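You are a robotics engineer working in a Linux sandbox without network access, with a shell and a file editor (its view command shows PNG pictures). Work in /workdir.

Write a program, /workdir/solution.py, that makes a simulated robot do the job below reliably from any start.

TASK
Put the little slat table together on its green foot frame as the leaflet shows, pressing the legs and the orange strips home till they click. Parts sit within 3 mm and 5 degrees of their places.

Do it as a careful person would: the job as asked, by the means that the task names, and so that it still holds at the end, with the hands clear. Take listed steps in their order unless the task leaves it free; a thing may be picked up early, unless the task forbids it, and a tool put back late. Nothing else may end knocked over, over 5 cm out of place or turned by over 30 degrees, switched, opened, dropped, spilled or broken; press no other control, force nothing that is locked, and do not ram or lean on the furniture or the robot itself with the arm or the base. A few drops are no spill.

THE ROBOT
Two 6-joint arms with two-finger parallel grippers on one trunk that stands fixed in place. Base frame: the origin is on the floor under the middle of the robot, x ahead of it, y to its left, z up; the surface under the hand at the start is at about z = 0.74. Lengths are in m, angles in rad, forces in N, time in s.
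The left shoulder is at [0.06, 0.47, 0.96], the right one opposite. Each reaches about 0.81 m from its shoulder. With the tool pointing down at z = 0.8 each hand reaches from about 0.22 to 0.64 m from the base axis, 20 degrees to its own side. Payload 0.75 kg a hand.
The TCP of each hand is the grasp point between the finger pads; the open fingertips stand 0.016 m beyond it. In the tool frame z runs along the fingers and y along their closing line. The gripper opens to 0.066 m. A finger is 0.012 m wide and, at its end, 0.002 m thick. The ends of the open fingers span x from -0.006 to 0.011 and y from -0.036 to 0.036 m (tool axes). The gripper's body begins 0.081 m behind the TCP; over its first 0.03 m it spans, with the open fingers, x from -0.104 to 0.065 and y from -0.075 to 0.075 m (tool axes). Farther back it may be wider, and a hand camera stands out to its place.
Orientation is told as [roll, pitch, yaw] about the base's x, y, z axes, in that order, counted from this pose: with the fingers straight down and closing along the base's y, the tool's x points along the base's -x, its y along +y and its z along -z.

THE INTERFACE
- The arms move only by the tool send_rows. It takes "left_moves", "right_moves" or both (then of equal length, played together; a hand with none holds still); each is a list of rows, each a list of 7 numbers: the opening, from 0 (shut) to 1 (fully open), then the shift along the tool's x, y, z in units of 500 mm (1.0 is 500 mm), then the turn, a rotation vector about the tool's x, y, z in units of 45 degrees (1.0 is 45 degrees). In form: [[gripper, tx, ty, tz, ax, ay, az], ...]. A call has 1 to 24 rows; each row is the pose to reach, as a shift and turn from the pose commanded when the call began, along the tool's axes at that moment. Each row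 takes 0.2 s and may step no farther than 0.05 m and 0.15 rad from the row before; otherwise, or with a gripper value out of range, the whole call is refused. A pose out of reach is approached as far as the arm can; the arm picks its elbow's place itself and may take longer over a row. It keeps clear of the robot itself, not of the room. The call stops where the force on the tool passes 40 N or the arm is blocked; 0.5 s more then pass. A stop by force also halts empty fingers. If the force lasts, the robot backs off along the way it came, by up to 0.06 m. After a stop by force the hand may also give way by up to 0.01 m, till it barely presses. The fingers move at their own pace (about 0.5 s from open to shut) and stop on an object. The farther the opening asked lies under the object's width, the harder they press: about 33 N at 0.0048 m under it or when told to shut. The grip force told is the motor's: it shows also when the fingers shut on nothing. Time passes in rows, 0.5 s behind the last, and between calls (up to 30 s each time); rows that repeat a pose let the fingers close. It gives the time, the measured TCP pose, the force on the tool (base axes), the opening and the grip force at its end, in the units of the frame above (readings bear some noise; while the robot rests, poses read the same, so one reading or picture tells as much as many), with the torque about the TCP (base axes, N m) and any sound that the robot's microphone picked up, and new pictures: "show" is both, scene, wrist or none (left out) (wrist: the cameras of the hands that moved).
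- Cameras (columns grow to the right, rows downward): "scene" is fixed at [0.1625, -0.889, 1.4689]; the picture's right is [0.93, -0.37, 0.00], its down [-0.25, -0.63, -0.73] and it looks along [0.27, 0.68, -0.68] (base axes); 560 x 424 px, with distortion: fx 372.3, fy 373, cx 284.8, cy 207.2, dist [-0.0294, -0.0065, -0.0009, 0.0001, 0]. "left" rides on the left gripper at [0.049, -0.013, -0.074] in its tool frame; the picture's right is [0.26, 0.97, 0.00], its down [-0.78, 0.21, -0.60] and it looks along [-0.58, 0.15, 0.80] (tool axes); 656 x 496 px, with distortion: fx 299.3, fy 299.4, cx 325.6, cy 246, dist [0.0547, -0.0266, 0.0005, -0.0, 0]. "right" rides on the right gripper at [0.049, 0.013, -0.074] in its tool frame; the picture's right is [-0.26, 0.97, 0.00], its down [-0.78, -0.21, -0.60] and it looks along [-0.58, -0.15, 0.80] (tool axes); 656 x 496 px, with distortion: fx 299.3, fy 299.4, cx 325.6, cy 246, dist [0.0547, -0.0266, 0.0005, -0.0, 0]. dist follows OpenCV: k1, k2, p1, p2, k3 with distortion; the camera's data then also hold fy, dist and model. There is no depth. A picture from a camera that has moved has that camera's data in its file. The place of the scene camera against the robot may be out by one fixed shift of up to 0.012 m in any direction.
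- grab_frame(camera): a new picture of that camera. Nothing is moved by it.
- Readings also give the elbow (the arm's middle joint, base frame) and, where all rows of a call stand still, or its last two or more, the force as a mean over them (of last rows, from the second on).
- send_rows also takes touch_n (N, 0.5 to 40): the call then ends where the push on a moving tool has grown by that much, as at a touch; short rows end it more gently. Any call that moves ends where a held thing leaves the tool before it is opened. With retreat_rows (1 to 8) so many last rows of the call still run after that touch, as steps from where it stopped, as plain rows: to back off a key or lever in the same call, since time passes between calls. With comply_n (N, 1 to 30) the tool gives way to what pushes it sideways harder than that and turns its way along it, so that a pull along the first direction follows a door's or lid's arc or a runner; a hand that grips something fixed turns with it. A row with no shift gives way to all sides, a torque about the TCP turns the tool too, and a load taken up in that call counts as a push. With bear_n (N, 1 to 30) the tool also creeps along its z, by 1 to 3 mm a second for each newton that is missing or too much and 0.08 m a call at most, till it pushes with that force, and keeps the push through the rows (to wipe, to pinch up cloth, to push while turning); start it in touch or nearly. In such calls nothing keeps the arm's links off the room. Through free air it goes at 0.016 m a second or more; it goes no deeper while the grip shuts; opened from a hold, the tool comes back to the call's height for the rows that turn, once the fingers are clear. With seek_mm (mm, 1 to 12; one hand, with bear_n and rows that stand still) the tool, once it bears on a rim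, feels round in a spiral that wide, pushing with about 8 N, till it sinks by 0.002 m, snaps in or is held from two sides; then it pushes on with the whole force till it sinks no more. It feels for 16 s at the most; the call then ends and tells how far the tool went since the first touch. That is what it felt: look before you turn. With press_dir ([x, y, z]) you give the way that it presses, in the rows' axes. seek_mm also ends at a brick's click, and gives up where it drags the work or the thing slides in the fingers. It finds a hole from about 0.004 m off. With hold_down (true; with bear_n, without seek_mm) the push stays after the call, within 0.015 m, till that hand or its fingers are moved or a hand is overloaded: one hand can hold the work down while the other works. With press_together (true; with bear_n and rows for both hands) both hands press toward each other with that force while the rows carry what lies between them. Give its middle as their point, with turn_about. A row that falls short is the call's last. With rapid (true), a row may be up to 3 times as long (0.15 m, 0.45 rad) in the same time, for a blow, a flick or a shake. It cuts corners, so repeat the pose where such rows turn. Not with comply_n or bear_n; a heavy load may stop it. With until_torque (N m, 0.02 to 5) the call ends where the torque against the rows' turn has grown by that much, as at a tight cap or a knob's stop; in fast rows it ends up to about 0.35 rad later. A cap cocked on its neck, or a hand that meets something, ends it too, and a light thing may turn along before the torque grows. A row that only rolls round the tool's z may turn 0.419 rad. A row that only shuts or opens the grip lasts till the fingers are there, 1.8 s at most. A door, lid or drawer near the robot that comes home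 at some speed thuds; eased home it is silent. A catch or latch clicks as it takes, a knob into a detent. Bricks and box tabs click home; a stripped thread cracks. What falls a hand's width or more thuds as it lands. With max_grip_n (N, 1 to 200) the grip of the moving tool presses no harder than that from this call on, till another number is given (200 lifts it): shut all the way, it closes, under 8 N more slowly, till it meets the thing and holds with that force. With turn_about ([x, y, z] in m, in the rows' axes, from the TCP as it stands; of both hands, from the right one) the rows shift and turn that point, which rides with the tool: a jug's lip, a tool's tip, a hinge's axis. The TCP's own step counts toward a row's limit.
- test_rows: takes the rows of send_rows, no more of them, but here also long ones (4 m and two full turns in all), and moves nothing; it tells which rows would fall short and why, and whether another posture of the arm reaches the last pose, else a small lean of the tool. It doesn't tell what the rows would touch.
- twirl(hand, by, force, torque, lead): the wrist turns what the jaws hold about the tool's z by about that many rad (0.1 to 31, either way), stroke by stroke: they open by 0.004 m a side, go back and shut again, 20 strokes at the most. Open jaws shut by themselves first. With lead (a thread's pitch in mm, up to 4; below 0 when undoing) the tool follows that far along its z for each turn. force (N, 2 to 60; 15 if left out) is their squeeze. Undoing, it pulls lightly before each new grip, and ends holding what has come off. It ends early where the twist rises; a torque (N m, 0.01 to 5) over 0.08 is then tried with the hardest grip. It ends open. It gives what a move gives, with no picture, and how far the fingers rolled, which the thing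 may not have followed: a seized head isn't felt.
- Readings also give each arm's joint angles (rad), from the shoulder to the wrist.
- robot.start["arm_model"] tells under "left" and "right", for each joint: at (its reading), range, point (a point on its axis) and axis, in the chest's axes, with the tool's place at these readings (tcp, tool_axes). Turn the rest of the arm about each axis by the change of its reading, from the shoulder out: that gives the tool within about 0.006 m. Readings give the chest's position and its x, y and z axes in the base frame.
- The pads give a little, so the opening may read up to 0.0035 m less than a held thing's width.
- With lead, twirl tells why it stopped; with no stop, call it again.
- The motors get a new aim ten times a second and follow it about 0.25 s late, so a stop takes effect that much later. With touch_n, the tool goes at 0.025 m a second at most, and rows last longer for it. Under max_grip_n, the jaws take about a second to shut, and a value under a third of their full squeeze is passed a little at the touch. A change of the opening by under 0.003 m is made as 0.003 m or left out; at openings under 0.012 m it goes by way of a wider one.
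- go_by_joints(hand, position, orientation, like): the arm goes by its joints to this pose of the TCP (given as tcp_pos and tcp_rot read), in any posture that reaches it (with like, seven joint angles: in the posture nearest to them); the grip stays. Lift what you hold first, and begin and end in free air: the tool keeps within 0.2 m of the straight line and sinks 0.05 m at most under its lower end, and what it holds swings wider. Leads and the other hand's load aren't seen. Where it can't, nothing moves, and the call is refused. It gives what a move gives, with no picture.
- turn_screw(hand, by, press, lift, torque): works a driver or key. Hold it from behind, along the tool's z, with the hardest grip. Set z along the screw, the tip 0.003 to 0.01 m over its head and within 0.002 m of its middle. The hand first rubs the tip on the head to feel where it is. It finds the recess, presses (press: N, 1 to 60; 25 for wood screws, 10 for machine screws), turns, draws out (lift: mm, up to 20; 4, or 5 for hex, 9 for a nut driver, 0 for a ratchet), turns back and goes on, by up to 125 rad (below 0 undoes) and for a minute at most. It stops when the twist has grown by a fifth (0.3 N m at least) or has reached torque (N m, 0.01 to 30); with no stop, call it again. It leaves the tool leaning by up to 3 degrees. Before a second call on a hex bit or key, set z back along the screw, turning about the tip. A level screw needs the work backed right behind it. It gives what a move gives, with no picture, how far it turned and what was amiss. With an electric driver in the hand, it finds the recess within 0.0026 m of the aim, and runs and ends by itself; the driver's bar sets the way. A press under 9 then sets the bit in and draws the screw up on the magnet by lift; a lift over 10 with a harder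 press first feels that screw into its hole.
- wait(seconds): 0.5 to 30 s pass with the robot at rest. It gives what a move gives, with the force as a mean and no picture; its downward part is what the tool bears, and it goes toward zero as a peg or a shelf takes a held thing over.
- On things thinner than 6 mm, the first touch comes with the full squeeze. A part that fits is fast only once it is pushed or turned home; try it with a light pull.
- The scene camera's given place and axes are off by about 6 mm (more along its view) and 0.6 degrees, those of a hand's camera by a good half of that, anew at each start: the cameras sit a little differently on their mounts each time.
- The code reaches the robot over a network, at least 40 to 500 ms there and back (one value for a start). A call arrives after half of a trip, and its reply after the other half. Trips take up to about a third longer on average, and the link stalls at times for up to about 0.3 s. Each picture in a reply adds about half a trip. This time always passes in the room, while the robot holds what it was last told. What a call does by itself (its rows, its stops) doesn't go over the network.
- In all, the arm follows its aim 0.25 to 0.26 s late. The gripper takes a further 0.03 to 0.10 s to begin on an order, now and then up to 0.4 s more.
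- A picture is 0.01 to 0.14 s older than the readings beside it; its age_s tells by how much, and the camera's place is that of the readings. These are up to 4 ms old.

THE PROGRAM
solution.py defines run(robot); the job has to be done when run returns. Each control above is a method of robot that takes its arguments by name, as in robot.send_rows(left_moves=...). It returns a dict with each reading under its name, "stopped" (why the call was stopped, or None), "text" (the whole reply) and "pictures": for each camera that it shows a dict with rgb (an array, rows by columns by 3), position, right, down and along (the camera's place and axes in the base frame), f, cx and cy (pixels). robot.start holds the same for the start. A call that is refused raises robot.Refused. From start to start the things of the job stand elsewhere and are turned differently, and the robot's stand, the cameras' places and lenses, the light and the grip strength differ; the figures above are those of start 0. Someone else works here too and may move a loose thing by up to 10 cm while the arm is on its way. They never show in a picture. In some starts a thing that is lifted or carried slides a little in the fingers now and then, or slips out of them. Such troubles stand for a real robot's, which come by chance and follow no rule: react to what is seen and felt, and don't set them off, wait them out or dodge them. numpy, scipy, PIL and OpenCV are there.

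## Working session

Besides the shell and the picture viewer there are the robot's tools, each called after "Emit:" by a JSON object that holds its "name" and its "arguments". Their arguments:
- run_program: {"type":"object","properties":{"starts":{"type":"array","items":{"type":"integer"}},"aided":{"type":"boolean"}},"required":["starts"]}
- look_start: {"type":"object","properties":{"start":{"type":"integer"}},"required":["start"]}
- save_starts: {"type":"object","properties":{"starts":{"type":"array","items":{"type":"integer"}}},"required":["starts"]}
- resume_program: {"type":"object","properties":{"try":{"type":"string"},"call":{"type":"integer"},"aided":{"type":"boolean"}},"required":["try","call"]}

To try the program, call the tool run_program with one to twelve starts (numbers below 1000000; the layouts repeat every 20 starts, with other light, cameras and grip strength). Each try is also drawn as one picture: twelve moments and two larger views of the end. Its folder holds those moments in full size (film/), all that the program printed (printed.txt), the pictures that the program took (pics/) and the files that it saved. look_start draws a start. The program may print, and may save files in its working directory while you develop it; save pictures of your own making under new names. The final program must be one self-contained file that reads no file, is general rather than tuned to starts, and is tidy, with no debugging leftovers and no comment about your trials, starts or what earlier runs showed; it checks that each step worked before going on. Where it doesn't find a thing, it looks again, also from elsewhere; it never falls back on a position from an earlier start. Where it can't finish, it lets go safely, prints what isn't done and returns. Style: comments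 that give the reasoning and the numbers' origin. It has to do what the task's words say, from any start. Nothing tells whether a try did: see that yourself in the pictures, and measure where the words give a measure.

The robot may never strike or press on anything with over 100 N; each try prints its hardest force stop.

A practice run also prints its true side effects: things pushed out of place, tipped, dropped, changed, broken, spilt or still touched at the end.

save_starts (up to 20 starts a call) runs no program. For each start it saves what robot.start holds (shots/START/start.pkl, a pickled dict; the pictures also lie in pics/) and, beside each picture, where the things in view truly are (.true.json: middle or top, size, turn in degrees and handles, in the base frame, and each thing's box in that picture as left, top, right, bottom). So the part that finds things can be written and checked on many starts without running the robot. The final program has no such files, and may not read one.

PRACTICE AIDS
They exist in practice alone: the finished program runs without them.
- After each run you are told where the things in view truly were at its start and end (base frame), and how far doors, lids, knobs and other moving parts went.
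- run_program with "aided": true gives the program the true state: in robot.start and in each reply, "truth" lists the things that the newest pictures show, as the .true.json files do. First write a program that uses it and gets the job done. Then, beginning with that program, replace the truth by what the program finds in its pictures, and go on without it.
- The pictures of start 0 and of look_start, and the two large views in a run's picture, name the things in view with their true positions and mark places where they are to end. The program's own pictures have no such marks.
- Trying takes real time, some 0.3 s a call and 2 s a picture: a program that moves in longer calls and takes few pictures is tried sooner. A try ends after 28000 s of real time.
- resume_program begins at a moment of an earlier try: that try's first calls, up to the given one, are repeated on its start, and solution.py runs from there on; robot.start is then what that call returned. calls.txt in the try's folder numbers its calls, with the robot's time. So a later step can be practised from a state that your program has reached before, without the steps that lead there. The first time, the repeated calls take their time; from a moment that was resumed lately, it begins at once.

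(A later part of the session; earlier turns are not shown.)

Emit:
{"name": "run_program", "arguments": {"starts": [715,800,803,805,806,808,809,810,813,814,818,819]}}

```text
start 715: the program ran to its end; ended at 621 s after 487 calls; force stops 0; side effects: none; picture: runs/035_start715/film.png
truly, at the start (base frame, m): foot frame middle [0.456, -0.009, 0.757], turned -177.0 degrees; pegged rail middle [0.245, -0.081, 0.754], turned 37.0 degrees; pegged rail middle [0.557, -0.321, 0.754], turned -3.0 degrees; dark slat middle [0.341, 0.371, 0.756], turned 13.0 degrees; pale slat middle [0.329, 0.42, 0.756], turned 13.0 degrees; pale slat middle [0.352, 0.322, 0.756], turned 13.0 degrees; pale slat middle [0.363, 0.273, 0.756], turned 13.0 degrees; pale slat middle [0.385, 0.176, 0.756], turned 13.0 degrees; dark slat middle [0.374, 0.225, 0.756], turned 13.0 degrees; table leg middle [0.488, -0.181, 0.797], turned -88.0 degrees; table leg middle [0.489, -0.231, 0.797], turned -88.0 degrees; table leg middle [0.49, -0.281, 0.797], turned -88.0 degrees; table leg middle [0.492, -0.331, 0.797], turned -88.0 degrees; keeper strip middle [0.323, -0.221, 0.746], turned -83.0 degrees; keeper strip middle [0.281, -0.384, 0.746], turned -113.0 degrees; slat rest middle [0.357, 0.298, 0.746], turned -77.0 degrees
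truly, at the end (base frame, m): foot frame middle [0.432, 0.001, 0.757], turned 130.0 degrees; pegged rail middle [0.371, 0.074, 0.856], turned -50.0 degrees; pegged rail middle [0.494, -0.072, 0.856], turned -50.0 degrees; dark slat middle [0.498, 0.055, 0.861], turned -50.0 degrees; pale slat middle [0.419, -0.01, 0.861], turned -50.0 degrees; pale slat middle [0.472, 0.034, 0.861], turned -50.0 degrees; pale slat middle [0.393, -0.032, 0.861], turned -50.0 degrees; pale slat middle [0.445, 0.012, 0.861], turned -50.0 degrees; dark slat middle [0.367, -0.053, 0.861], turned -50.0 degrees; table leg middle [0.545, -0.028, 0.803], turned -36.0 degrees; table leg middle [0.441, -0.116, 0.803], turned -81.0 degrees; table leg middle [0.319, 0.03, 0.803], turned -64.0 degrees; keeper strip middle [0.371, 0.074, 0.871], turned -51.0 degrees; keeper strip middle [0.494, -0.072, 0.871], turned 130.0 degrees; slat rest middle [0.357, 0.298, 0.746], turned -77.0 degrees; leg holder middle [0.488, -0.257, 0.753], turned -88.0 degrees

start 800: the program ran to its end; ended at 877 s after 536 calls; force stops 0; side effects: none; picture: runs/035_start800/film.png
truly, at the start (base frame, m): foot frame middle [0.511, -0.075, 0.757], turned 13.0 degrees; pegged rail middle [0.389, -0.305, 0.754], turned -111.0 degrees; pegged rail middle [0.454, -0.521, 0.754], turned -73.0 degrees; dark slat middle [0.516, 0.328, 0.756], turned -2.0 degrees; pale slat middle [0.518, 0.378, 0.756], turned -2.0 degrees; pale slat middle [0.515, 0.278, 0.756], turned -2.0 degrees; pale slat middle [0.513, 0.228, 0.756], turned -2.0 degrees; pale slat middle [0.51, 0.128, 0.756], turned -2.0 degrees; dark slat middle [0.511, 0.178, 0.756], turned -2.0 degrees; table leg middle [0.607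, -0.28, 0.797], turned -112.0 degrees; table leg middle [0.588, -0.327, 0.797], turned -112.0 degrees; table leg middle [0.57, -0.373, 0.797], turned -112.0 degrees; table leg middle [0.551, -0.419, 0.797], turned -112.0 degrees; keeper strip middle [0.297, -0.061, 0.746], turned 26.0 degrees; keeper strip middle [0.296, -0.527, 0.746], turned -7.0 degrees; slat rest middle [0.514, 0.253, 0.746], turned -92.0 degrees
truly, at the end (base frame, m): foot frame middle [0.373, -0.077, 0.757], turned 119.0 degrees; pegged rail middle [0.419, -0.159, 0.856], turned 119.0 degrees; pegged rail middle [0.327, 0.007, 0.856], turned -61.0 degrees; dark slat middle [0.448, -0.034, 0.861], turned -61.0 degrees; pale slat middle [0.419, -0.051, 0.861], turned -61.0 degrees; pale slat middle [0.389, -0.068, 0.861], turned -61.0 degrees; pale slat middle [0.328, -0.102, 0.861], turned -61.0 degrees; pale slat middle [0.359, -0.085, 0.861], turned -61.0 degrees; dark slat middle [0.299, -0.118, 0.861], turned -61.0 degrees; table leg middle [0.36, -0.193, 0.803], turned -91.0 degrees; table leg middle [0.267, -0.027, 0.803], turned -75.0 degrees; table leg middle [0.479, -0.127, 0.803], turned -90.0 degrees; keeper strip middle [0.327, 0.007, 0.871], turned -61.0 degrees; keeper strip middle [0.419, -0.159, 0.871], turned 119.0 degrees; leg holder middle [0.577, -0.35, 0.753], turned -112.0 degrees; slat rest middle [0.514, 0.253, 0.746], turned -92.0 degrees
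Fitting a strip: the strip is not where it was.

start 803: the program ran to its end; ended at 722 s after 513 calls; force stops 0; side effects: none; picture: runs/035_start803/film.png
truly, at the start (base frame, m): foot frame middle [0.454, 0.027, 0.757], turned 174.0 degrees; pegged rail middle [0.285, -0.188, 0.754], turned -81.0 degrees; pegged rail middle [0.333, -0.308, 0.754], turned -91.0 degrees; dark slat middle [0.396, 0.396, 0.756], turned -19.0 degrees; pale slat middle [0.412, 0.443, 0.756], turned -19.0 degrees; pale slat middle [0.38, 0.349, 0.756], turned -19.0 degrees; pale slat middle [0.364, 0.301, 0.756], turned -19.0 degrees; pale slat middle [0.332, 0.206, 0.756], turned -19.0 degrees; dark slat middle [0.348, 0.254, 0.756], turned -19.0 degrees; table leg middle [0.512, -0.155, 0.797], turned -97.0 degrees; table leg middle [0.505, -0.205, 0.797], turned -97.0 degrees; table leg middle [0.499, -0.254, 0.797], turned -97.0 degrees; table leg middle [0.493, -0.304, 0.797], turned -97.0 degrees; keeper strip middle [0.301, -0.265, 0.746], turned -91.0 degrees; keeper strip middle [0.318, -0.391, 0.746], turned -115.0 degrees; slat rest middle [0.372, 0.325, 0.746], turned -109.0 degrees
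truly, at the end (base frame, m): foot frame middle [0.361, -0.005, 0.757], turned 150.0 degrees; pegged rail middle [0.28, 0.043, 0.856], turned -30.0 degrees; pegged rail middle [0.444, -0.054, 0.856], turned -30.0 degrees; dark slat middle [0.319, -0.079, 0.861], turned -30.0 degrees; pale slat middle [0.336, -0.051, 0.861], turned -30.0 degrees; pale slat middle [0.37, 0.008, 0.861], turned -30.0 degrees; pale slat middle [0.353, -0.021, 0.861], turned -31.0 degrees; pale slat middle [0.388, 0.038, 0.861], turned -31.0 degrees; dark slat middle [0.405, 0.068, 0.861], turned -31.0 degrees; table leg middle [0.314, 0.102, 0.803], turned -90.0 degrees; table leg middle [0.478, 0.006, 0.803], turned -114.0 degrees; keeper strip middle [0.28, 0.043, 0.871], turned -30.0 degrees; keeper strip middle [0.444, -0.054, 0.871], turned -30.0 degrees; slat rest middle [0.372, 0.325, 0.746], turned -109.0 degrees; leg holder middle [0.502, -0.231, 0.753], turned -97.0 degrees
Fitting a rail: the rail is not where it was.

start 805: the program ran to its end; ended at 725 s after 490 calls; force stops 0; side effects: none; picture: runs/035_start805/film.png
truly, at the start (base frame, m): foot frame middle [0.325, -0.043, 0.757], turned 1.0 degrees; pegged rail middle [0.278, -0.187, 0.754], turned -99.0 degrees; pegged rail middle [0.31, -0.354, 0.754], turned -88.0 degrees; dark slat middle [0.406, 0.377, 0.756], turned 1.0 degrees; pale slat middle [0.406, 0.427, 0.756], turned 1.0 degrees; pale slat middle [0.407, 0.327, 0.756], turned 1.0 degrees; pale slat middle [0.408, 0.277, 0.756], turned 1.0 degrees; pale slat middle [0.409, 0.177, 0.756], turned 1.0 degrees; dark slat middle [0.408, 0.227, 0.756], turned 1.0 degrees; table leg middle [0.496, -0.215, 0.797], turned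 -88.0 degrees; table leg middle [0.497, -0.265, 0.797], turned -88.0 degrees; table leg middle [0.499, -0.315, 0.797], turned -88.0 degrees; table leg middle [0.5, -0.365, 0.797], turned -88.0 degrees; keeper strip middle [0.305, -0.275, 0.746], turned -96.0 degrees; keeper strip middle [0.367, -0.495, 0.746], turned -75.0 degrees; leg holder middle [0.498, -0.29, 0.753], turned -88.0 degrees
truly, at the end (base frame, m): foot frame middle [0.342, -0.004, 0.757], turned -29.0 degrees; pegged rail middle [0.259, 0.042, 0.856], turned 151.0 degrees; pegged rail middle [0.425, -0.051, 0.856], turned -29.0 degrees; dark slat middle [0.3, -0.079, 0.861], turned -29.0 degrees; pale slat middle [0.317, -0.05, 0.861], turned -29.0 degrees; pale slat middle [0.35, 0.01, 0.861], turned -29.0 degrees; pale slat middle [0.333, -0.019, 0.861], turned -29.0 degrees; pale slat middle [0.367, 0.039, 0.861], turned 151.0 degrees; dark slat middle [0.383, 0.069, 0.861], turned -29.0 degrees; table leg middle [0.458, 0.009, 0.803], turned -44.0 degrees; table leg middle [0.292, 0.101, 0.803], turned -59.0 degrees; keeper strip middle [0.259, 0.042, 0.871], turned 151.0 degrees; keeper strip middle [0.425, -0.051, 0.871], turned -29.0 degrees; slat rest middle [0.407, 0.302, 0.746], turned -89.0 degrees; leg holder middle [0.496, -0.292, 0.753], turned -88.0 degrees
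Fitting a rail: the rail is not where it was.

start 806: the program ran to its end; ended at 763 s after 536 calls; force stops 0; side effects: none; picture: runs/035_start806/film.png
truly, at the start (base frame, m): foot frame middle [0.417, -0.085, 0.757], turned -1.0 degrees; pegged rail middle [0.278, -0.288, 0.754], turned -102.0 degrees; pegged rail middle [0.288, -0.481, 0.754], turned -88.0 degrees; dark slat middle [0.417, 0.329, 0.756], turned -7.0 degrees; pale slat middle [0.423, 0.378, 0.756], turned -7.0 degrees; pale slat middle [0.411, 0.279, 0.756], turned -7.0 degrees; pale slat middle [0.405, 0.229, 0.756], turned -7.0 degrees; pale slat middle [0.393, 0.13, 0.756], turned -7.0 degrees; dark slat middle [0.399, 0.18, 0.756], turned -7.0 degrees; table leg middle [0.505, -0.248, 0.797], turned -76.0 degrees; table leg middle [0.517, -0.296, 0.797], turned -76.0 degrees; table leg middle [0.529, -0.345, 0.797], turned -76.0 degrees; table leg middle [0.542, -0.393, 0.797], turned -76.0 degrees; keeper strip middle [0.338, -0.378, 0.746], turned -71.0 degrees; keeper strip middle [0.411, -0.552, 0.746], turned -90.0 degrees; leg holder middle [0.523, -0.32, 0.753], turned -76.0 degrees
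truly, at the end (base frame, m): foot frame middle [0.347, -0.076, 0.757], turned 108.0 degrees; pegged rail middle [0.317, 0.014, 0.856], turned 108.0 degrees; pegged rail middle [0.377, -0.166, 0.856], turned -72.0 degrees; dark slat middle [0.266, -0.102, 0.861], turned -71.0 degrees; pale slat middle [0.396, -0.059, 0.861], turned -71.0 degrees; pale slat middle [0.332, -0.081, 0.861], turned -72.0 degrees; pale slat middle [0.363, -0.071, 0.861], turned -71.0 degrees; pale slat middle [0.299, -0.092, 0.861], turned -71.0 degrees; dark slat middle [0.429, -0.049, 0.861], turned -71.0 degrees; table leg middle [0.312, -0.187, 0.803], turned -59.0 degrees; table leg middle [0.441, -0.145, 0.803], turned -56.0 degrees; table leg middle [0.252, -0.007, 0.803], turned -12.0 degrees; keeper strip middle [0.377, -0.166, 0.871], turned -72.0 degrees; keeper strip middle [0.317, 0.014, 0.871], turned -72.0 degrees; slat rest middle [0.408, 0.254, 0.746], turned -97.0 degrees; leg holder middle [0.52, -0.321, 0.753], turned -76.0 degrees
Moving the foot frame: the foot frame is not where it was.

start 808: the program ran to its end; ended at 660 s after 488 calls; force stops 0; side effects: none; picture: runs/035_start808/film.png
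truly, at the start (base frame, m): foot frame middle [0.518, 0.019, 0.757], turned -105.0 degrees; pegged rail middle [0.329, -0.157, 0.754], turned -80.0 degrees; pegged rail middle [0.369, -0.278, 0.754], turned -95.0 degrees; dark slat middle [0.401, 0.4, 0.756], turned 11.0 degrees; pale slat middle [0.392, 0.45, 0.756], turned 11.0 degrees; pale slat middle [0.411, 0.351, 0.756], turned 11.0 degrees; pale slat middle [0.42, 0.302, 0.756], turned 11.0 degrees; pale slat middle [0.439, 0.204, 0.756], turned 11.0 degrees; dark slat middle [0.43, 0.253, 0.756], turned 11.0 degrees; table leg middle [0.563, -0.187, 0.797], turned -97.0 degrees; table leg middle [0.557, -0.237, 0.797], turned -97.0 degrees; table leg middle [0.55, -0.286, 0.797], turned -97.0 degrees; table leg middle [0.544, -0.336, 0.797], turned -97.0 degrees; keeper strip middle [0.39, -0.443, 0.746], turned 82.0 degrees; keeper strip middle [0.377, -0.366, 0.746], turned -92.0 degrees; slat rest middle [0.416, 0.327, 0.746], turned -79.0 degrees
truly, at the end (base frame, m): foot frame middle [0.356, 0.011, 0.757], turned 161.0 degrees; pegged rail middle [0.447, -0.019, 0.856], turned -18.0 degrees; pegged rail middle [0.265, 0.041, 0.856], turned -19.0 degrees; dark slat middle [0.383, 0.092, 0.861], turned -18.0 degrees; pale slat middle [0.34, -0.037, 0.861], turned -18.0 degrees; pale slat middle [0.35, -0.005, 0.861], turned -18.0 degrees; pale slat middle [0.361, 0.027, 0.861], turned -18.0 degrees; pale slat middle [0.372, 0.059, 0.861], turned 162.0 degrees; dark slat middle [0.329, -0.07, 0.861], turned -18.0 degrees; table leg middle [0.468, 0.045, 0.803], turned -48.0 degrees; table leg middle [0.288, 0.106, 0.803], turned -53.0 degrees; keeper strip middle [0.447, -0.019, 0.871],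 turned 161.0 degrees; keeper strip middle [0.265, 0.041, 0.871], turned -18.0 degrees; slat rest middle [0.416, 0.327, 0.746], turned -79.0 degrees; leg holder middle [0.552, -0.262, 0.753], turned -97.0 degrees
Moving the foot frame: the foot frame is not where it was.

start 809: the program ran to its end; ended at 533 s after 291 calls; force stops 0; side effects: ct rail0 is still touched; picture: runs/035_start809/film.png
truly, at the start (base frame, m): foot frame middle [0.376, 0.03, 0.757], turned -114.0 degrees; pegged rail middle [0.291, -0.159, 0.754], turned -85.0 degrees; pegged rail middle [0.292, -0.26, 0.754], turned -90.0 degrees; dark slat middle [0.324, 0.408, 0.756], turned -1.0 degrees; pale slat middle [0.325, 0.458, 0.756], turned -1.0 degrees; pale slat middle [0.323, 0.358, 0.756], turned -1.0 degrees; pale slat middle [0.323, 0.308, 0.756], turned -1.0 degrees; pale slat middle [0.321, 0.208, 0.756], turned -1.0 degrees; dark slat middle [0.322, 0.258, 0.756], turned -1.0 degrees; table leg middle [0.476, -0.16, 0.797], turned -91.0 degrees; table leg middle [0.475, -0.21, 0.797], turned -91.0 degrees; table leg middle [0.474, -0.26, 0.797], turned -91.0 degrees; table leg middle [0.474, -0.31, 0.797], turned -91.0 degrees; keeper strip middle [0.291, -0.217, 0.746], turned -94.0 degrees; keeper strip middle [0.377, -0.42, 0.746], turned -107.0 degrees; slat rest middle [0.323, 0.333, 0.746], turned -91.0 degrees
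truly, at the end (base frame, m): foot frame middle [0.347, 0.029, 0.757], turned -26.0 degrees; pegged rail middle [0.258, -0.109, 0.797], turned 0.0 degrees; pegged rail middle [0.292, -0.263, 0.754], turned -87.0 degrees; dark slat middle [0.324, 0.408, 0.756], turned -1.0 degrees; pale slat middle [0.325, 0.458, 0.756], turned -1.0 degrees; pale slat middle [0.323, 0.358, 0.756], turned -1.0 degrees; pale slat middle [0.323, 0.308, 0.756], turned -1.0 degrees; pale slat middle [0.321, 0.208, 0.756], turned -1.0 degrees; dark slat middle [0.322, 0.258, 0.756], turned -1.0 degrees; table leg middle [0.463, 0.049, 0.803], turned -36.0 degrees; table leg middle [0.232, 0.01, 0.803], turned -12.0 degrees; table leg middle [0.403, -0.074, 0.803], turned -85.0 degrees; table leg middle [0.292, 0.132, 0.803], turned -87.0 degrees; keeper strip middle [0.286, -0.228, 0.746], turned -83.0 degrees; keeper strip middle [0.377, -0.42, 0.746], turned -107.0 degrees; slat rest middle [0.323, 0.333, 0.746], turned -91.0 degrees
Fitting a leg: the leg is not where it was.
Fitting a rail: the rail is not where it was.
Fitting a rail: the right arm stopped: stopped in row 17 (right hand): the held thing left the tool; the commanded pose is now the measured one.
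Setting a rail right: the rail is not where it was.
Giving up: the rail is nowhere to be seen. Not fitted: 2 x rail, 2 x dark slat, 4 x pale slat, 2 x strip.

start 810: the program ran to its end; ended at 763 s after 521 calls; force stops 0; side effects: none; picture: runs/035_start810/film.png
truly, at the start (base frame, m): foot frame middle [0.481, 0.018, 0.757], turned -100.0 degrees; pegged rail middle [0.398, -0.156, 0.754], turned -89.0 degrees; pegged rail middle [0.416, -0.504, 0.754], turned 102.0 degrees; dark slat middle [0.52, 0.398, 0.756], turned -15.0 degrees; pale slat middle [0.533, 0.446, 0.756], turned -15.0 degrees; pale slat middle [0.507, 0.349, 0.756], turned -15.0 degrees; pale slat middle [0.494, 0.301, 0.756], turned -15.0 degrees; pale slat middle [0.467, 0.205, 0.756], turned -15.0 degrees; dark slat middle [0.48, 0.253, 0.756], turned -15.0 degrees; table leg middle [0.568, -0.211, 0.797], turned -76.0 degrees; table leg middle [0.58, -0.26, 0.797], turned -76.0 degrees; table leg middle [0.592, -0.308, 0.797], turned -76.0 degrees; table leg middle [0.604, -0.357, 0.797], turned -76.0 degrees; keeper strip middle [0.415, -0.27, 0.746], turned -63.0 degrees; keeper strip middle [0.407, -0.4, 0.746], turned -64.0 degrees; slat rest middle [0.5, 0.325, 0.746], turned -105.0 degrees
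truly, at the end (base frame, m): foot frame middle [0.428, -0.002, 0.757], turned -19.0 degrees; pegged rail middle [0.517, -0.034, 0.856], turned -19.0 degrees; pegged rail middle [0.338, 0.029, 0.856], turned 161.0 degrees; dark slat middle [0.457, 0.078, 0.861], turned -19.0 degrees; pale slat middle [0.411, -0.052, 0.861], turned -19.0 degrees; pale slat middle [0.433, 0.013, 0.861], turned -19.0 degrees; pale slat middle [0.422, -0.019, 0.861], turned -20.0 degrees; pale slat middle [0.445, 0.044, 0.861], turned -19.0 degrees; dark slat middle [0.399, -0.084, 0.861], turned -19.0 degrees; table leg middle [0.54, 0.03, 0.803], turned -19.0 degrees; table leg middle [0.361, 0.093, 0.803], turned -22.0 degrees; table leg middle [0.495, -0.098, 0.803], turned -49.0 degrees; keeper strip middle [0.517, -0.034, 0.871], turned -19.0 degrees; keeper strip middle [0.338, 0.029, 0.871], turned -20.0 degrees; slat rest middle [0.5, 0.325, 0.746], turned -105.0 degrees; leg holder middle [0.583, -0.285, 0.753], turned -76.0 degrees
Fitting a dark slat: the left arm stopped: stopped in row 5 (left hand): the held thing left the tool; the commanded pose is now the measured one.

start 813: the program ran to its end; ended at 678 s after 499 calls; force stops 0; side effects: none; picture: runs/035_start813/film.png
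truly, at the start (base frame, m): foot frame middle [0.339, -0.071, 0.757], turned -13.0 degrees; pegged rail middle [0.32, -0.249, 0.754], turned -100.0 degrees; pegged rail middle [0.299, -0.368, 0.754], turned -89.0 degrees; dark slat middle [0.345, 0.351, 0.756], turned 14.0 degrees; pale slat middle [0.333, 0.399, 0.756], turned 14.0 degrees; pale slat middle [0.357, 0.302, 0.756], turned 14.0 degrees; pale slat middle [0.369, 0.254, 0.756], turned 14.0 degrees; pale slat middle [0.393, 0.156, 0.756], turned 14.0 degrees; dark slat middle [0.381, 0.205, 0.756], turned 14.0 degrees; table leg middle [0.527, -0.291, 0.797], turned -91.0 degrees; table leg middle [0.527, -0.341, 0.797], turned -91.0 degrees; table leg middle [0.526, -0.391, 0.797], turned -91.0 degrees; table leg middle [0.526, -0.441, 0.797], turned -91.0 degrees; keeper strip middle [0.278, -0.317, 0.746], turned -91.0 degrees; keeper strip middle [0.267, -0.499, 0.746], turned 166.0 degrees; slat rest middle [0.363, 0.278, 0.746], turned -76.0 degrees
truly, at the end (base frame, m): foot frame middle [0.326, -0.054, 0.757], turned 110.0 degrees; pegged rail middle [0.359, -0.143, 0.856], turned 110.0 degrees; pegged rail middle [0.294, 0.035, 0.856], turned -70.0 degrees; dark slat middle [0.247, -0.084, 0.861], turned -70.0 degrees; pale slat middle [0.311, -0.061, 0.861], turned -70.0 degrees; pale slat middle [0.344, -0.048, 0.861], turned -70.0 degrees; pale slat middle [0.376, -0.037, 0.861], turned -70.0 degrees; pale slat middle [0.279, -0.072, 0.861], turned 110.0 degrees; dark slat middle [0.407, -0.026, 0.861], turned -70.0 degrees; table leg middle [0.295, -0.167, 0.803], turned -52.0 degrees; table leg middle [0.423, -0.12, 0.803], turned -85.0 degrees; table leg middle [0.23, 0.012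, 0.803], turned -40.0 degrees; keeper strip middle [0.294, 0.035, 0.871], turned 110.0 degrees; keeper strip middle [0.359, -0.143, 0.871], turned -70.0 degrees; slat rest middle [0.363, 0.278, 0.746], turned -76.0 degrees; leg holder middle [0.525, -0.365, 0.753], turned -90.0 degrees

start 814: the program ran to its end; ended at 771 s after 550 calls; force stops 0; side effects: none; picture: runs/035_start814/film.png
truly, at the start (base frame, m): foot frame middle [0.472, 0.079, 0.757], turned -11.0 degrees; pegged rail middle [0.304, -0.129, 0.754], turned -70.0 degrees; pegged rail middle [0.575, -0.349, 0.754], turned -83.0 degrees; dark slat middle [0.391, 0.464, 0.756], turned 3.0 degrees; pale slat middle [0.389, 0.514, 0.756], turned 3.0 degrees; pale slat middle [0.393, 0.415, 0.756], turned 3.0 degrees; pale slat middle [0.396, 0.365, 0.756], turned 3.0 degrees; pale slat middle [0.401, 0.265, 0.756], turned 3.0 degrees; dark slat middle [0.398, 0.315, 0.756], turned 3.0 degrees; table leg middle [0.508, -0.104, 0.797], turned -106.0 degrees; table leg middle [0.494, -0.153, 0.797], turned -106.0 degrees; table leg middle [0.481, -0.201, 0.797], turned -106.0 degrees; table leg middle [0.467, -0.249, 0.797], turned -106.0 degrees; keeper strip middle [0.278, 0.113, 0.746], turned 18.0 degrees; keeper strip middle [0.334, -0.349, 0.746], turned 66.0 degrees; leg holder middle [0.487, -0.177, 0.753], turned -106.0 degrees
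truly, at the end (base frame, m): foot frame middle [0.331, 0.039, 0.757], turned -10.0 degrees; pegged rail middle [0.238, 0.056, 0.856], turned -10.0 degrees; pegged rail middle [0.424, 0.022, 0.856], turned -10.0 degrees; dark slat middle [0.345, 0.124, 0.861], turned -10.0 degrees; pale slat middle [0.323, -0.011, 0.861], turned -11.0 degrees; pale slat middle [0.34, 0.089, 0.861], turned -10.0 degrees; pale slat middle [0.334, 0.056, 0.861], turned -10.0 degrees; pale slat middle [0.328, 0.022, 0.861], turned -10.0 degrees; dark slat middle [0.316, -0.045, 0.861], turned -10.0 degrees; table leg middle [0.436, 0.089, 0.803], turned -60.0 degrees; table leg middle [0.249, 0.123, 0.803], turned -69.0 degrees; keeper strip middle [0.424, 0.022, 0.871], turned -10.0 degrees; keeper strip middle [0.238, 0.056, 0.871], turned 170.0 degrees; slat rest middle [0.395, 0.39, 0.746], turned -87.0 degrees; leg holder middle [0.487, -0.177, 0.753], turned -105.0 degrees

start 818: the program ran to its end; ended at 724 s after 514 calls; force stops 0; side effects: none; picture: runs/035_start818/film.png
truly, at the start (base frame, m): foot frame middle [0.382, -0.126, 0.757], turned -99.0 degrees; pegged rail middle [0.279, -0.36, 0.754], turned -88.0 degrees; pegged rail middle [0.304, -0.433, 0.754], turned -90.0 degrees; dark slat middle [0.409, 0.275, 0.756], turned -13.0 degrees; pale slat middle [0.42, 0.324, 0.756], turned -13.0 degrees; pale slat middle [0.397, 0.227, 0.756], turned -13.0 degrees; pale slat middle [0.386, 0.178, 0.756], turned -13.0 degrees; pale slat middle [0.363, 0.081, 0.756], turned -13.0 degrees; dark slat middle [0.374, 0.129, 0.756], turned -13.0 degrees; table leg middle [0.478, -0.306, 0.797], turned -85.0 degrees; table leg middle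 [0.482, -0.356, 0.797], turned -85.0 degrees; table leg middle [0.486, -0.406, 0.797], turned -85.0 degrees; table leg middle [0.49, -0.456, 0.797], turned -85.0 degrees; keeper strip middle [0.314, -0.56, 0.746], turned 80.0 degrees; keeper strip middle [0.261, -0.495, 0.746], turned -97.0 degrees; slat rest middle [0.392, 0.202, 0.746], turned -103.0 degrees
truly, at the end (base frame, m): foot frame middle [0.338, -0.117, 0.757], turned -70.0 degrees; pegged rail middle [0.37, -0.206, 0.856], turned -70.0 degrees; pegged rail middle [0.306, -0.027, 0.856], turned -70.0 degrees; dark slat middle [0.258, -0.144, 0.861], turned -70.0 degrees; pale slat middle [0.29, -0.133, 0.861], turned -70.0 degrees; pale slat middle [0.355, -0.111, 0.861], turned -71.0 degrees; pale slat middle [0.386, -0.099, 0.861], turned -71.0 degrees; pale slat middle [0.322, -0.122, 0.861], turned -70.0 degrees; dark slat middle [0.418, -0.088, 0.861], turned -70.0 degrees; table leg middle [0.306, -0.229, 0.803], turned -55.0 degrees; table leg middle [0.242, -0.051, 0.803], turned -41.0 degrees; table leg middle [0.434, -0.183, 0.803], turned -101.0 degrees; keeper strip middle [0.37, -0.206, 0.871], turned 110.0 degrees; keeper strip middle [0.306, -0.027, 0.871], turned -70.0 degrees; leg holder middle [0.482, -0.381, 0.753], turned -85.0 degrees; slat rest middle [0.392, 0.202, 0.746], turned -103.0 degrees

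start 819: the program ran to its end; ended at 638 s after 490 calls; force stops 0; side effects: none; picture: runs/035_start819/film.png
truly, at the start (base frame, m): foot frame middle [0.414, 0.071, 0.757], turned -80.0 degrees; pegged rail middle [0.322, -0.111, 0.754], turned -83.0 degrees; pegged rail middle [0.337, -0.249, 0.754], turned -83.0 degrees; dark slat middle [0.329, 0.462, 0.756], turned 4.0 degrees; pale slat middle [0.326, 0.512, 0.756], turned 4.0 degrees; pale slat middle [0.332, 0.412, 0.756], turned 4.0 degrees; pale slat middle [0.335, 0.363, 0.756], turned 4.0 degrees; pale slat middle [0.342, 0.263, 0.756], turned 4.0 degrees; dark slat middle [0.338, 0.313, 0.756], turned 4.0 degrees; table leg middle [0.515, -0.133, 0.797], turned -86.0 degrees; table leg middle [0.519, -0.183, 0.797], turned -86.0 degrees; table leg middle [0.523, -0.232, 0.797], turned -86.0 degrees; table leg middle [0.526, -0.282, 0.797], turned -86.0 degrees; keeper strip middle [0.275, -0.188, 0.746], turned -91.0 degrees; keeper strip middle [0.341, -0.379, 0.746], turned -121.0 degrees; slat rest middle [0.334, 0.387, 0.746], turned -86.0 degrees
truly, at the end (base frame, m): foot frame middle [0.341, 0.068, 0.757], turned -20.0 degrees; pegged rail middle [0.252, 0.101, 0.856], turned -21.0 degrees; pegged rail middle [0.43, 0.034, 0.856], turned -21.0 degrees; dark slat middle [0.372, 0.147, 0.861], turned -21.0 degrees; pale slat middle [0.347, 0.084, 0.861], turned -20.0 degrees; pale slat middle [0.335, 0.052, 0.861], turned -21.0 degrees; pale slat middle [0.323, 0.019, 0.861], turned -21.0 degrees; pale slat middle [0.359, 0.115, 0.861], turned 160.0 degrees; dark slat middle [0.311, -0.012, 0.861], turned -21.0 degrees; table leg middle [0.454,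 0.099, 0.803], turned -21.0 degrees; table leg middle [0.276, 0.165, 0.803], turned -6.0 degrees; keeper strip middle [0.43, 0.034, 0.871], turned 159.0 degrees; keeper strip middle [0.252, 0.101, 0.872], turned -21.0 degrees; slat rest middle [0.334, 0.387, 0.746], turned -86.0 degrees; leg holder middle [0.519, -0.208, 0.753], turned -86.0 degrees
```

View /workdir/runs/035_start809/film.png

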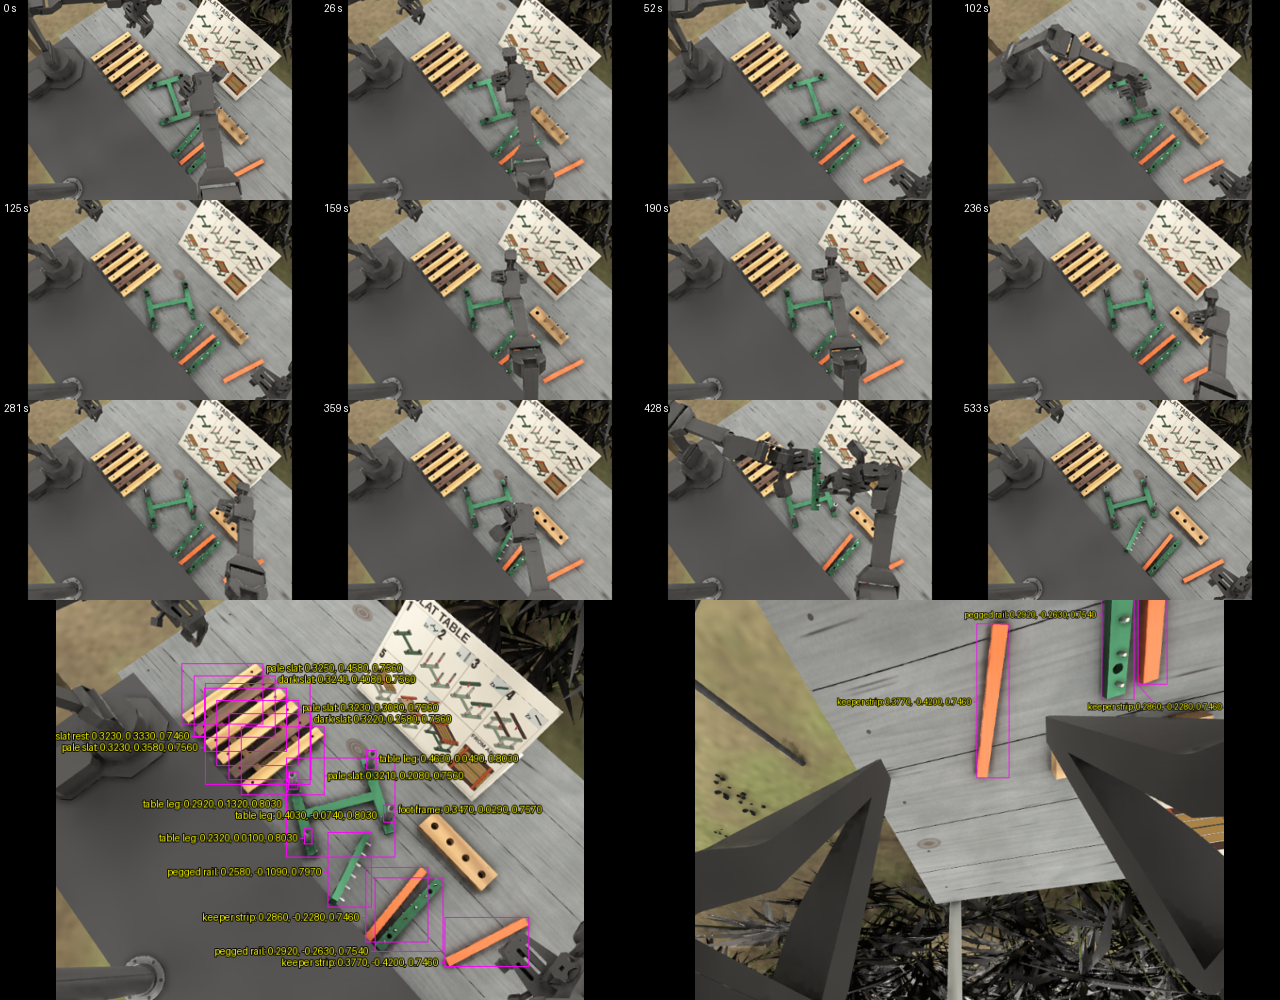

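```bash
cd /workdir; tail -62 runs/035_start809/calls.txt | cut -c1-160 | tr '\n' ';'; echo; ls runs/035_start809/pics/*.png | tail -32 | xargs -n1 basename | tr '\n' ' '; cat dev/pm.py
```

```text
230 362.8 s send_rows;231 362.9 s grab_frame;232 364.4 s send_rows;233 364.6 s grab_frame;234 365.7 s send_rows;235 366.7 s send_rows;236 368.1 s send_rows;237 368.9 s send_rows;238 369.1 s grab_frame;239 374.9 s send_rows;240 377.1 s send_rows;241 382.6 s send_rows;242 384.0 s send_rows;243 384.1 s grab_frame;244 385.2 s send_rows;245 385.3 s grab_frame;246 386.8 s send_rows;247 386.9 s grab_frame;248 388.1 s send_rows;249 389.1 s send_rows;250 390.4 s send_rows;251 391.6 s send_rows;252 396.6 s send_rows;253 402.1 s send_rows;254 403.7 s send_rows;255 408.9 s send_rows;256 409.1 s grab_frame;257 410.4 s send_rows;258 410.5 s grab_frame;259 411.8 s send_rows;260 413.2 s send_rows;261 418.5 s send_rows;262 423.5 s send_rows;263 428.0 s send_rows;264 428.1 s grab_frame;265 429.4 s send_rows;266 430.7 s send_rows;267 435.1 s send_rows;268 440.6 s send_rows;269 442.1 s send_rows;270 442.2 s grab_frame;271 444.7 s send_rows;272 445.7 s send_rows;273 446.9 s send_rows;274 449.0 s send_rows;275 449.9 s go_by_joints;276 454.6 s send_rows;277 454.7 s grab_frame;278 464.0 s send_rows;279 464.1 s grab_frame;280 473.8 s send_rows;281 473.9 s grab_frame;282 485.3 s send_rows;283 485.4 s grab_frame;284 497.3 s send_rows;285 497.4 s grab_frame;286 507.1 s send_rows;287 507.2 s grab_frame;288 518.5 s send_rows;289 518.6 s grab_frame;290 532.2 s send_rows;291 533.4 s send_rows;
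190_right.png 201_right.png 203_right.png 205_right.png 213_right.png 216_right.png 221_right.png 232_right.png 238_right.png 240_right.png 242_right.png 244_right.png 255_right.png 257_right.png 261_right.png 263_right.png 265_right.png 270_right.png 276_left.png 278_left.png 280_left.png 290_right.png 292_right.png 299_right.png 305_left.png 313_left.png 315_left.png 317_left.png 320_left.png 322_left.png 324_left.png 327_left.png import sys,cv2,glob,numpy as np
run,cols,sc=sys.argv[1],int(sys.argv[2]),float(sys.argv[3]);ims=[]
for n in sys.argv[4:]:
    f=glob.glob(f'/workdir/runs/{run}/pics/{int(n):03d}_*.png')[0];im=cv2.resize(cv2.imread(f),None,fx=sc,fy=sc,interpolation=cv2.INTER_AREA)
    cv2.putText(im,n,(5,22),0,.7,(0,255,255),2);ims.append(im)
while len(ims)%cols: ims.append(ims[0]*0)
cv2.imwrite('/workdir/v/m.png',np.vstack([np.hstack(ims[i:i+cols]) for i in range(0,len(ims),cols)]))
```

```bash
cd /workdir; python dev/pm.py 035_start809 4 0.55 255 257 261 265 270 276 278 280 290 292 299 305 313 315 317 320
```

```text
(no output)
```

View /workdir/v/m.png

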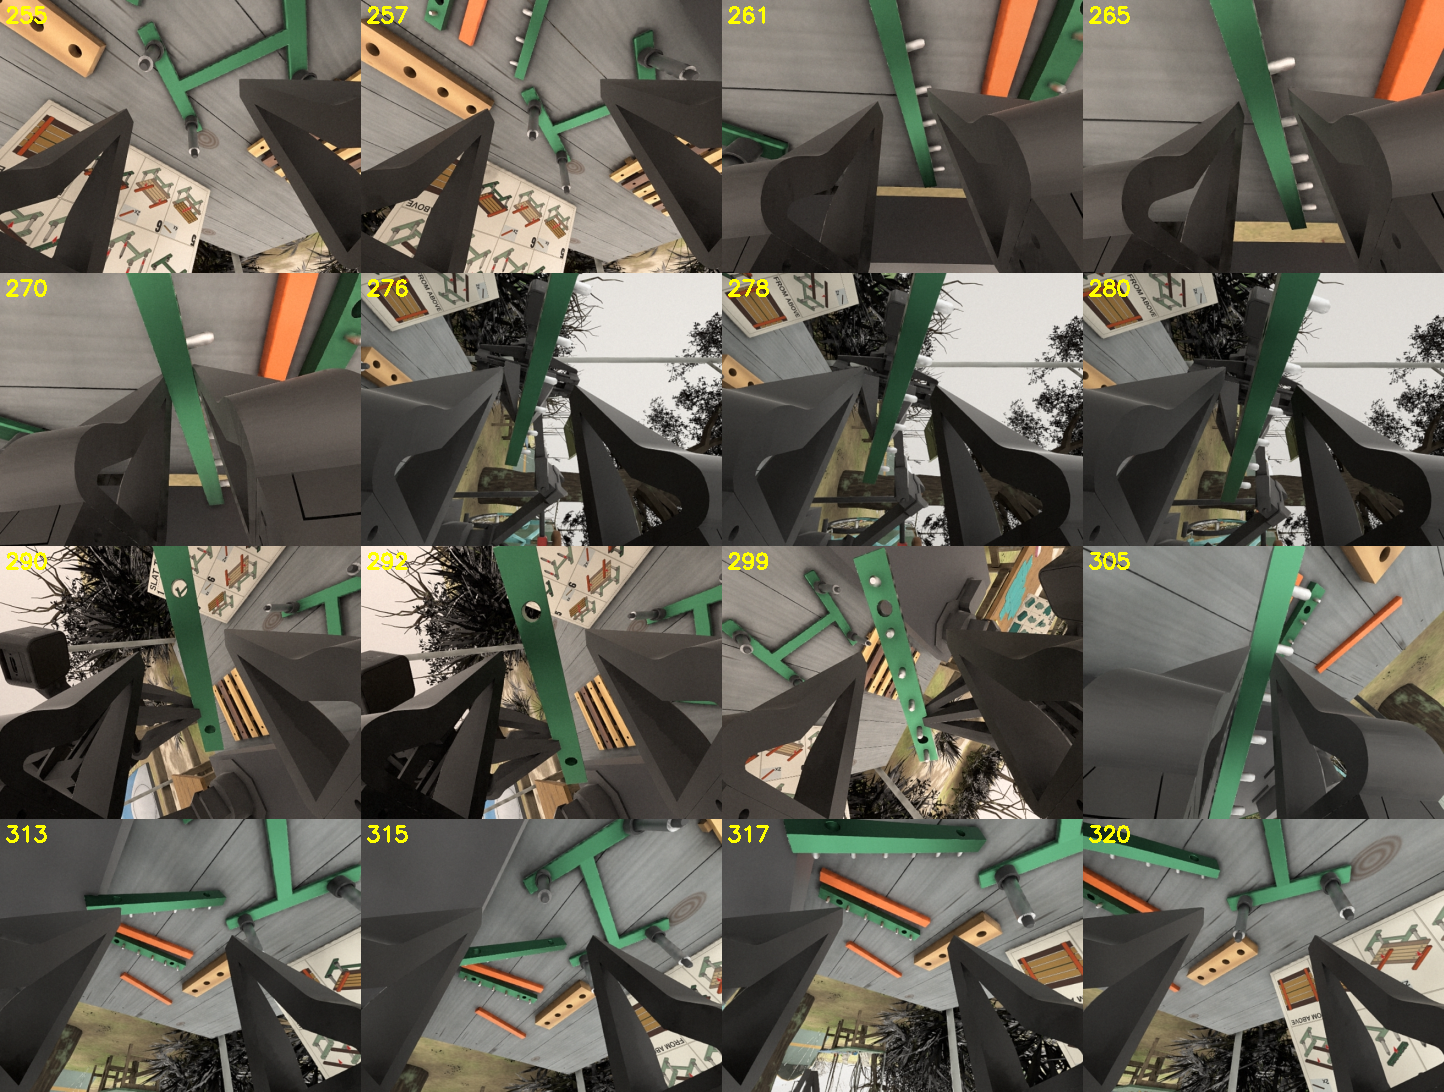

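```bash
cd /workdir; cat dev/p/c_vision.py | sed -n 1,235p
```

```text
# ---------------------------------------------------------------- pictures
# Colour cues run from 0 to 1. Pictures are first scaled so that the table is a neutral grey of 150;
# then the parts show as about: green (90, 170, 115), orange (245, 145, 95), pale wood (245, 210, 145)
# and dark wood (150, 115, 98). Strong light washes orange and pale wood out till they look alike,
# so in a search both count as "warm", and size tells them apart.

PALE_WOOD = (245, 210, 145)


def saturation(c):
    return (c[..., 0] - c[..., 2]) / (c[..., 0] + 8)


def redness(c):
    return (c[..., 0] - c[..., 1]) / (c[..., 0] + 8)


def brightness(c):
    return np.log(c.mean(-1) + 10)


def green(c):
    return ramp((c[..., 1] - np.maximum(c[..., 0], 0.9 * c[..., 2])) / (c[..., 1] + 12), 0.08, 0.24)


def warm(c):
    """On this scale dark wood stays under 0.15, and orange in glare keeps 0.21."""
    return ramp((c[..., 1] - c[..., 2]) / (c[..., 1] + 8) + 0.25 * np.log((c[..., 0] + 1) / 150), 0.16, 0.22)


def brown(c):
    return ramp(redness(c), 0.05, 0.14) * (1 - warm(c))


CUES = {
    "green": green,
    "orange": lambda c: ramp(saturation(c), 0.15, 0.45) * ramp(redness(c), 0.05, 0.28) + 1.5 * np.log(c[..., 0] + 10),
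    "pale": lambda c: 0.8 * ramp(saturation(c), 0.05, 0.30) + 1.2 * brightness(c),
    "brown": lambda c: ramp(saturation(c), 0.0, 0.25),
    "crease": lambda c: 2 * brightness(c),
    "bright": lambda c: 1.5 * brightness(c),
    "hole": lambda c: -1.5 * brightness(c),
    "black": lambda c: -1.5 * brightness(c) - green(c),
    "finger": lambda c: 1 - ramp(c.mean(-1), 90, 130),  # even a finger's lit side stays under 90
}


class Picture:
    def __init__(self, data):
        rgb = np.asarray(data["rgb"], np.float32)
        # Much of any picture is grey table, which shows the camera's exposure and colour cast.
        sample = rgb[::4, ::4].reshape(-1, 3)
        grey = sample[(np.ptp(sample, axis=1) < 0.25 * sample.max(1)) & (sample.max(1) > 70) & (sample.max(1) < 245)]
        level = grey.mean(1, keepdims=True)
        table = np.median(grey / level * np.percentile(level, 60), axis=0) if len(grey) else [150] * 3
        self.rgb = rgb * 150 / np.float32(table)
        self.white = 250 * 150 / np.float32(table)  # above this a channel is burnt out
        self.focal = np.array([data["f"], data.get("fy", data["f"])])
        self.centre = np.array([data["cx"], data["cy"]])
        self.dist = np.array(data.get("dist", np.zeros(5)), float)
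        self.covered = np.zeros(self.rgb.shape[:2], np.uint8)

    def project(self, points):
        """Pixels of points given in the camera's frame; what lies outside the view stays outside."""
        xy = np.clip(points[..., :2] / np.maximum(points[..., 2:], 1e-3), -1.6, 1.6)
        x, y = xy[..., 0], xy[..., 1]
        k1, k2, p1, p2, k3 = self.dist
        square = np.minimum(x * x + y * y, 2.2)
        gain = 1 + square * (k1 + square * (k2 + square * k3))
        return np.stack([x * gain + 2 * p1 * x * y + p2 * (square + 2 * x * x),
                         y * gain + 2 * p2 * x * y + p1 * (square + 2 * y * y)], -1) * self.focal + self.centre

    def colours(self, pixels):
        return cv2.remap(self.rgb, pixels.astype(np.float32), None, cv2.INTER_LINEAR, borderMode=cv2.BORDER_REPLICATE)

    def shows(self, points):
        """Which points lie inside the picture and are not covered."""
        limit = np.array(self.covered.shape[::-1]) - 4
        pixels = self.project(points)
        index = np.clip(pixels, 0, limit).astype(int)
        return ((points[..., 2] > 0.02) & (pixels > 3).all(-1) & (pixels < limit).all(-1)
                & (self.covered[index[..., 1], index[..., 0]] == 0))

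    def cover(self, corners):
        """Leaves out of account what lies behind the convex body with these corners (camera's frame)."""
        share = np.linspace(0, 1, 9)[:, None, None, None]
        points = (corners[:, None] * share + corners[None] * (1 - share)).reshape(-1, 3)
        points = points[points[:, 2] > 0.004]
        if len(points):
            pixels = points[:, :2] / points[:, 2:] * self.focal * 1.015 + self.centre  # 1.015: the lens's mean bulge
            hull = cv2.convexHull(np.round(pixels).astype(np.int32))
            cv2.fillConvexPoly(self.covered, hull, 1)
            cv2.polylines(self.covered, [hull], True, 1, 9)

    def steps(self, pixels, normals, cues, reach):
        """The three likeliest edges on each pixel's normal, as offsets and merits (0 to 1)."""
        span = np.arange(-reach - 4, reach + 4.01, 0.5)
        line = pixels[:, None] + span[None, :, None] * normals[:, None]
        aside = 0.8 * (normals[:, ::-1] * [-1, 1])[:, None]
        profile = (self.colours(line) + self.colours(line + aside) + self.colours(line - aside)) / 3

        def slide(values, kernel):
            return cv2.filter2D(values, -1, np.array([kernel], np.float32), borderType=cv2.BORDER_REPLICATE)

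        # The cue says whether a step goes the right way; the colour's slope says exactly where it is.
        rightness = np.ones(profile.shape[:2], np.float32)
        for cue in set(cues) - {"metal"}:
            inside = CUES[cue.split()[-1]](profile[cues == cue])
            rightness[cues == cue] = slide(inside, [0.5] * 4 + [0] * 3 + [-0.5] * 4)
        # Orange whose red is burnt out passes for pale wood, so any step out of it counts as half right.
        burnt = (profile[..., 0] > self.white[0]) & (cues == "orange")[:, None]
        rightness = np.maximum(rightness, slide(np.float32(burnt), [0.5 / 4] * 4 + [0] * 7))
        slope = np.linalg.norm(slide(profile, np.array([-1, -2, -1.5, 0, 1.5, 2, 1]) / 4.5), axis=-1)
        before, here, after = slope[:, 6:-8], slope[:, 7:-7], slope[:, 8:-6]
        vertex = 0.5 * (before - after) / np.minimum(before - 2 * here + after, -1e-6)
        offsets = span[7:-7] + 0.5 * np.clip(vertex, -0.5, 0.5)
        peak = (here > before) & (here >= after) & (here > 3)  # under 3 grey levels it is grain
        merits = peak * np.clip(rightness[:, 7:-7], 0, 1) * here / (here + 8)
        best = np.argsort(-merits * np.exp(-0.5 * (offsets / reach) ** 2), axis=1)[:, :3]
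        return np.take_along_axis(offsets, best, 1), np.take_along_axis(merits, best, 1)


@dataclass
class Fit:
    pose: np.ndarray         # of the model, in the camera's frame
    information: np.ndarray  # what the picture alone tells of a twist of that pose
    points: np.ndarray       # the edge samples in view, in the model's frame
    along: np.ndarray        # their directions
    found: np.ndarray        # which of them lie on an edge of the picture

    def counts(self):
        """How many samples were found and how many are in view, for each axis that edges run along."""
        axis = np.abs(self.along).argmax(1)
        return np.bincount(axis, self.found, 3), np.bincount(axis, minlength=3)

    def shares(self):
        found, count = self.counts()
        return found / (count + 2)

    def share(self):
        """The part of the samples that was found. A bar's sides fit wherever it is slid along them,
        so its few crosswise edges have to count about as much."""
        found, count = self.counts()
        return np.average(found / (count + 2), weights=np.minimum(count, 12) + 1e-9)

    def evidence(self):
        """Samples found, less what chance would find; crosswise ones count threefold. Unlike the
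        share, this does not gain when a part of the model leaves the picture."""
        found, count = self.counts()
        return (found - 0.3 * count) @ [1, 3, 3]


def fit_edges(picture, samples, guess, sigma, reach):
    """Moves a model till its edges lie on the picture's. `samples` gives the edge samples for an
    eye, `sigma` how far `guess` may be off (m and rad, model's axes), `reach` the first search (px)."""
    offset, prior = np.zeros(6), np.diag(np.asarray(sigma, float) ** -2)
    while True:
        last = reach <= 2
        current = guess @ twist(offset)
        edges = samples(inverse(current)[:3, 3])
        seen = carry(current, edges[0])
        use = picture.shows(seen) & (np.maximum(edges[4] * picture.focal[0] / np.abs(seen[:, 2]), 3) >= reach)
        if reach < 6:
            use &= ~np.char.startswith(edges[3], "under") | (edges[3] == "under orange")
        points, along, out, cues = (column[use] for column in edges[:4])
        if len(points) < 6:
            if last:
                return Fit(current, np.zeros((6, 6)), points, along, np.zeros(len(points), bool))
            reach = max(2, reach / 2)
            continue
        pixels = picture.project(seen[use])
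        normals = (picture.project(carry(current, points + 1e-4 * along)) - pixels)[:, ::-1] * [-1, 1]
        outward = picture.project(carry(current, points + 1e-4 * out)) - pixels
        normals *= (np.sign((normals * outward).sum(1)) / (np.linalg.norm(normals, axis=1) + 1e-12))[:, None]
        offsets, merits = picture.steps(pixels, normals, cues, reach)

        def across(six):
            return ((picture.project(carry(guess @ twist(six), points)) - pixels) * normals).sum(1)

        slopes = np.stack([(across(offset + 1e-6 * unit) - across(offset)) / 1e-6 for unit in np.eye(6)], 1)
        for width in np.array([0.6, 0.45, 0.3, 0.25, 0.25]) * reach:
            misses = across(offset)[:, None] - offsets
            weights = merits / (1 + (misses / width) ** 2) ** 2
            pick = weights.argmax(1)[:, None]
            miss, weight, merit = (np.take_along_axis(a, pick, 1)[:, 0] for a in (misses, weights, merits))
            weight = weight / max(1, reach / 4) ** 2  # a sample counts as good to about 1 px at the end
            information = slopes.T @ (slopes * weight[:, None])
            offset = offset - np.linalg.solve(information + prior, slopes.T @ (weight * miss) + prior @ offset)
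        if last:
            return Fit(guess @ twist(offset), information, points, along, (np.abs(miss) < 1) & (merit > 0.15))
        reach = max(2, reach / 2)


def fit_model(picture, model, guess, sigma, reach, screens=()):
    """Fits a model; `screens` are further shapes, in its frame, that may hide it."""
    def samples(eye):
        edges = outline(model, eye)
        free = ~unseen([*model, *screens], eye, edges[0])
        return [column[free] for column in edges]

    return fit_edges(picture, samples, guess, sigma, reach)


def best_fit(picture, model, guess, sigma, reaches, screens=(), shifts=()):
    """A wide search can be led astray by neighbouring edges: it has to fit clearly better than a
    narrow one. Small features cannot be searched widely at all; if under half of their edges are
    found, narrow searches are started from the guess moved by each of the `shifts`."""
    def fit_from(shift, reach):
        return fit_model(picture, model, guess @ shift, sigma, reach, moved(screens, inverse(shift)))

    best = reduce(lambda old, new: new if new.share() > old.share() + 0.05 else old,
                  [fit_from(at(), reach) for reach in reaches])
    if best.share() < 0.5 and shifts:
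        other = max((fit_from(at(*shift), 8) for shift in shifts), key=Fit.share)
        if other.share() > best.share() + 0.05:
            return other
    return best


def fit_bar(picture, model, guess, sigma, reaches, screens=()):
    """A bar's sides fit wherever it is slid along them, its pegs fit one another's places, and a seam
    in the table may pass for its end. So the fit is set against rivals that are slid by up to 10 cm."""
    best = best_fit(picture, model, guess, sigma, reaches, screens)
    starts = [best.pose @ at(x * MM) for x in range(-102, 103, 12) if abs(x) > 12]
    rival = max((fit_model(picture, model, start, sigma, 8, moved(screens, inverse(start) @ guess))
                 for start in starts), key=Fit.evidence)
    return rival if rival.evidence() > best.evidence() + 12 else best  # an end that is seen is worth 30


class TopView:
    """Pictures laid onto a level plane, for finding things by their colour and footprint."""
    CELL = 3 * MM

    def __init__(self, pictures, x_range, y_range, z):
        self.xs, self.ys = np.arange(*x_range, self.CELL), np.arange(*y_range, self.CELL)
```

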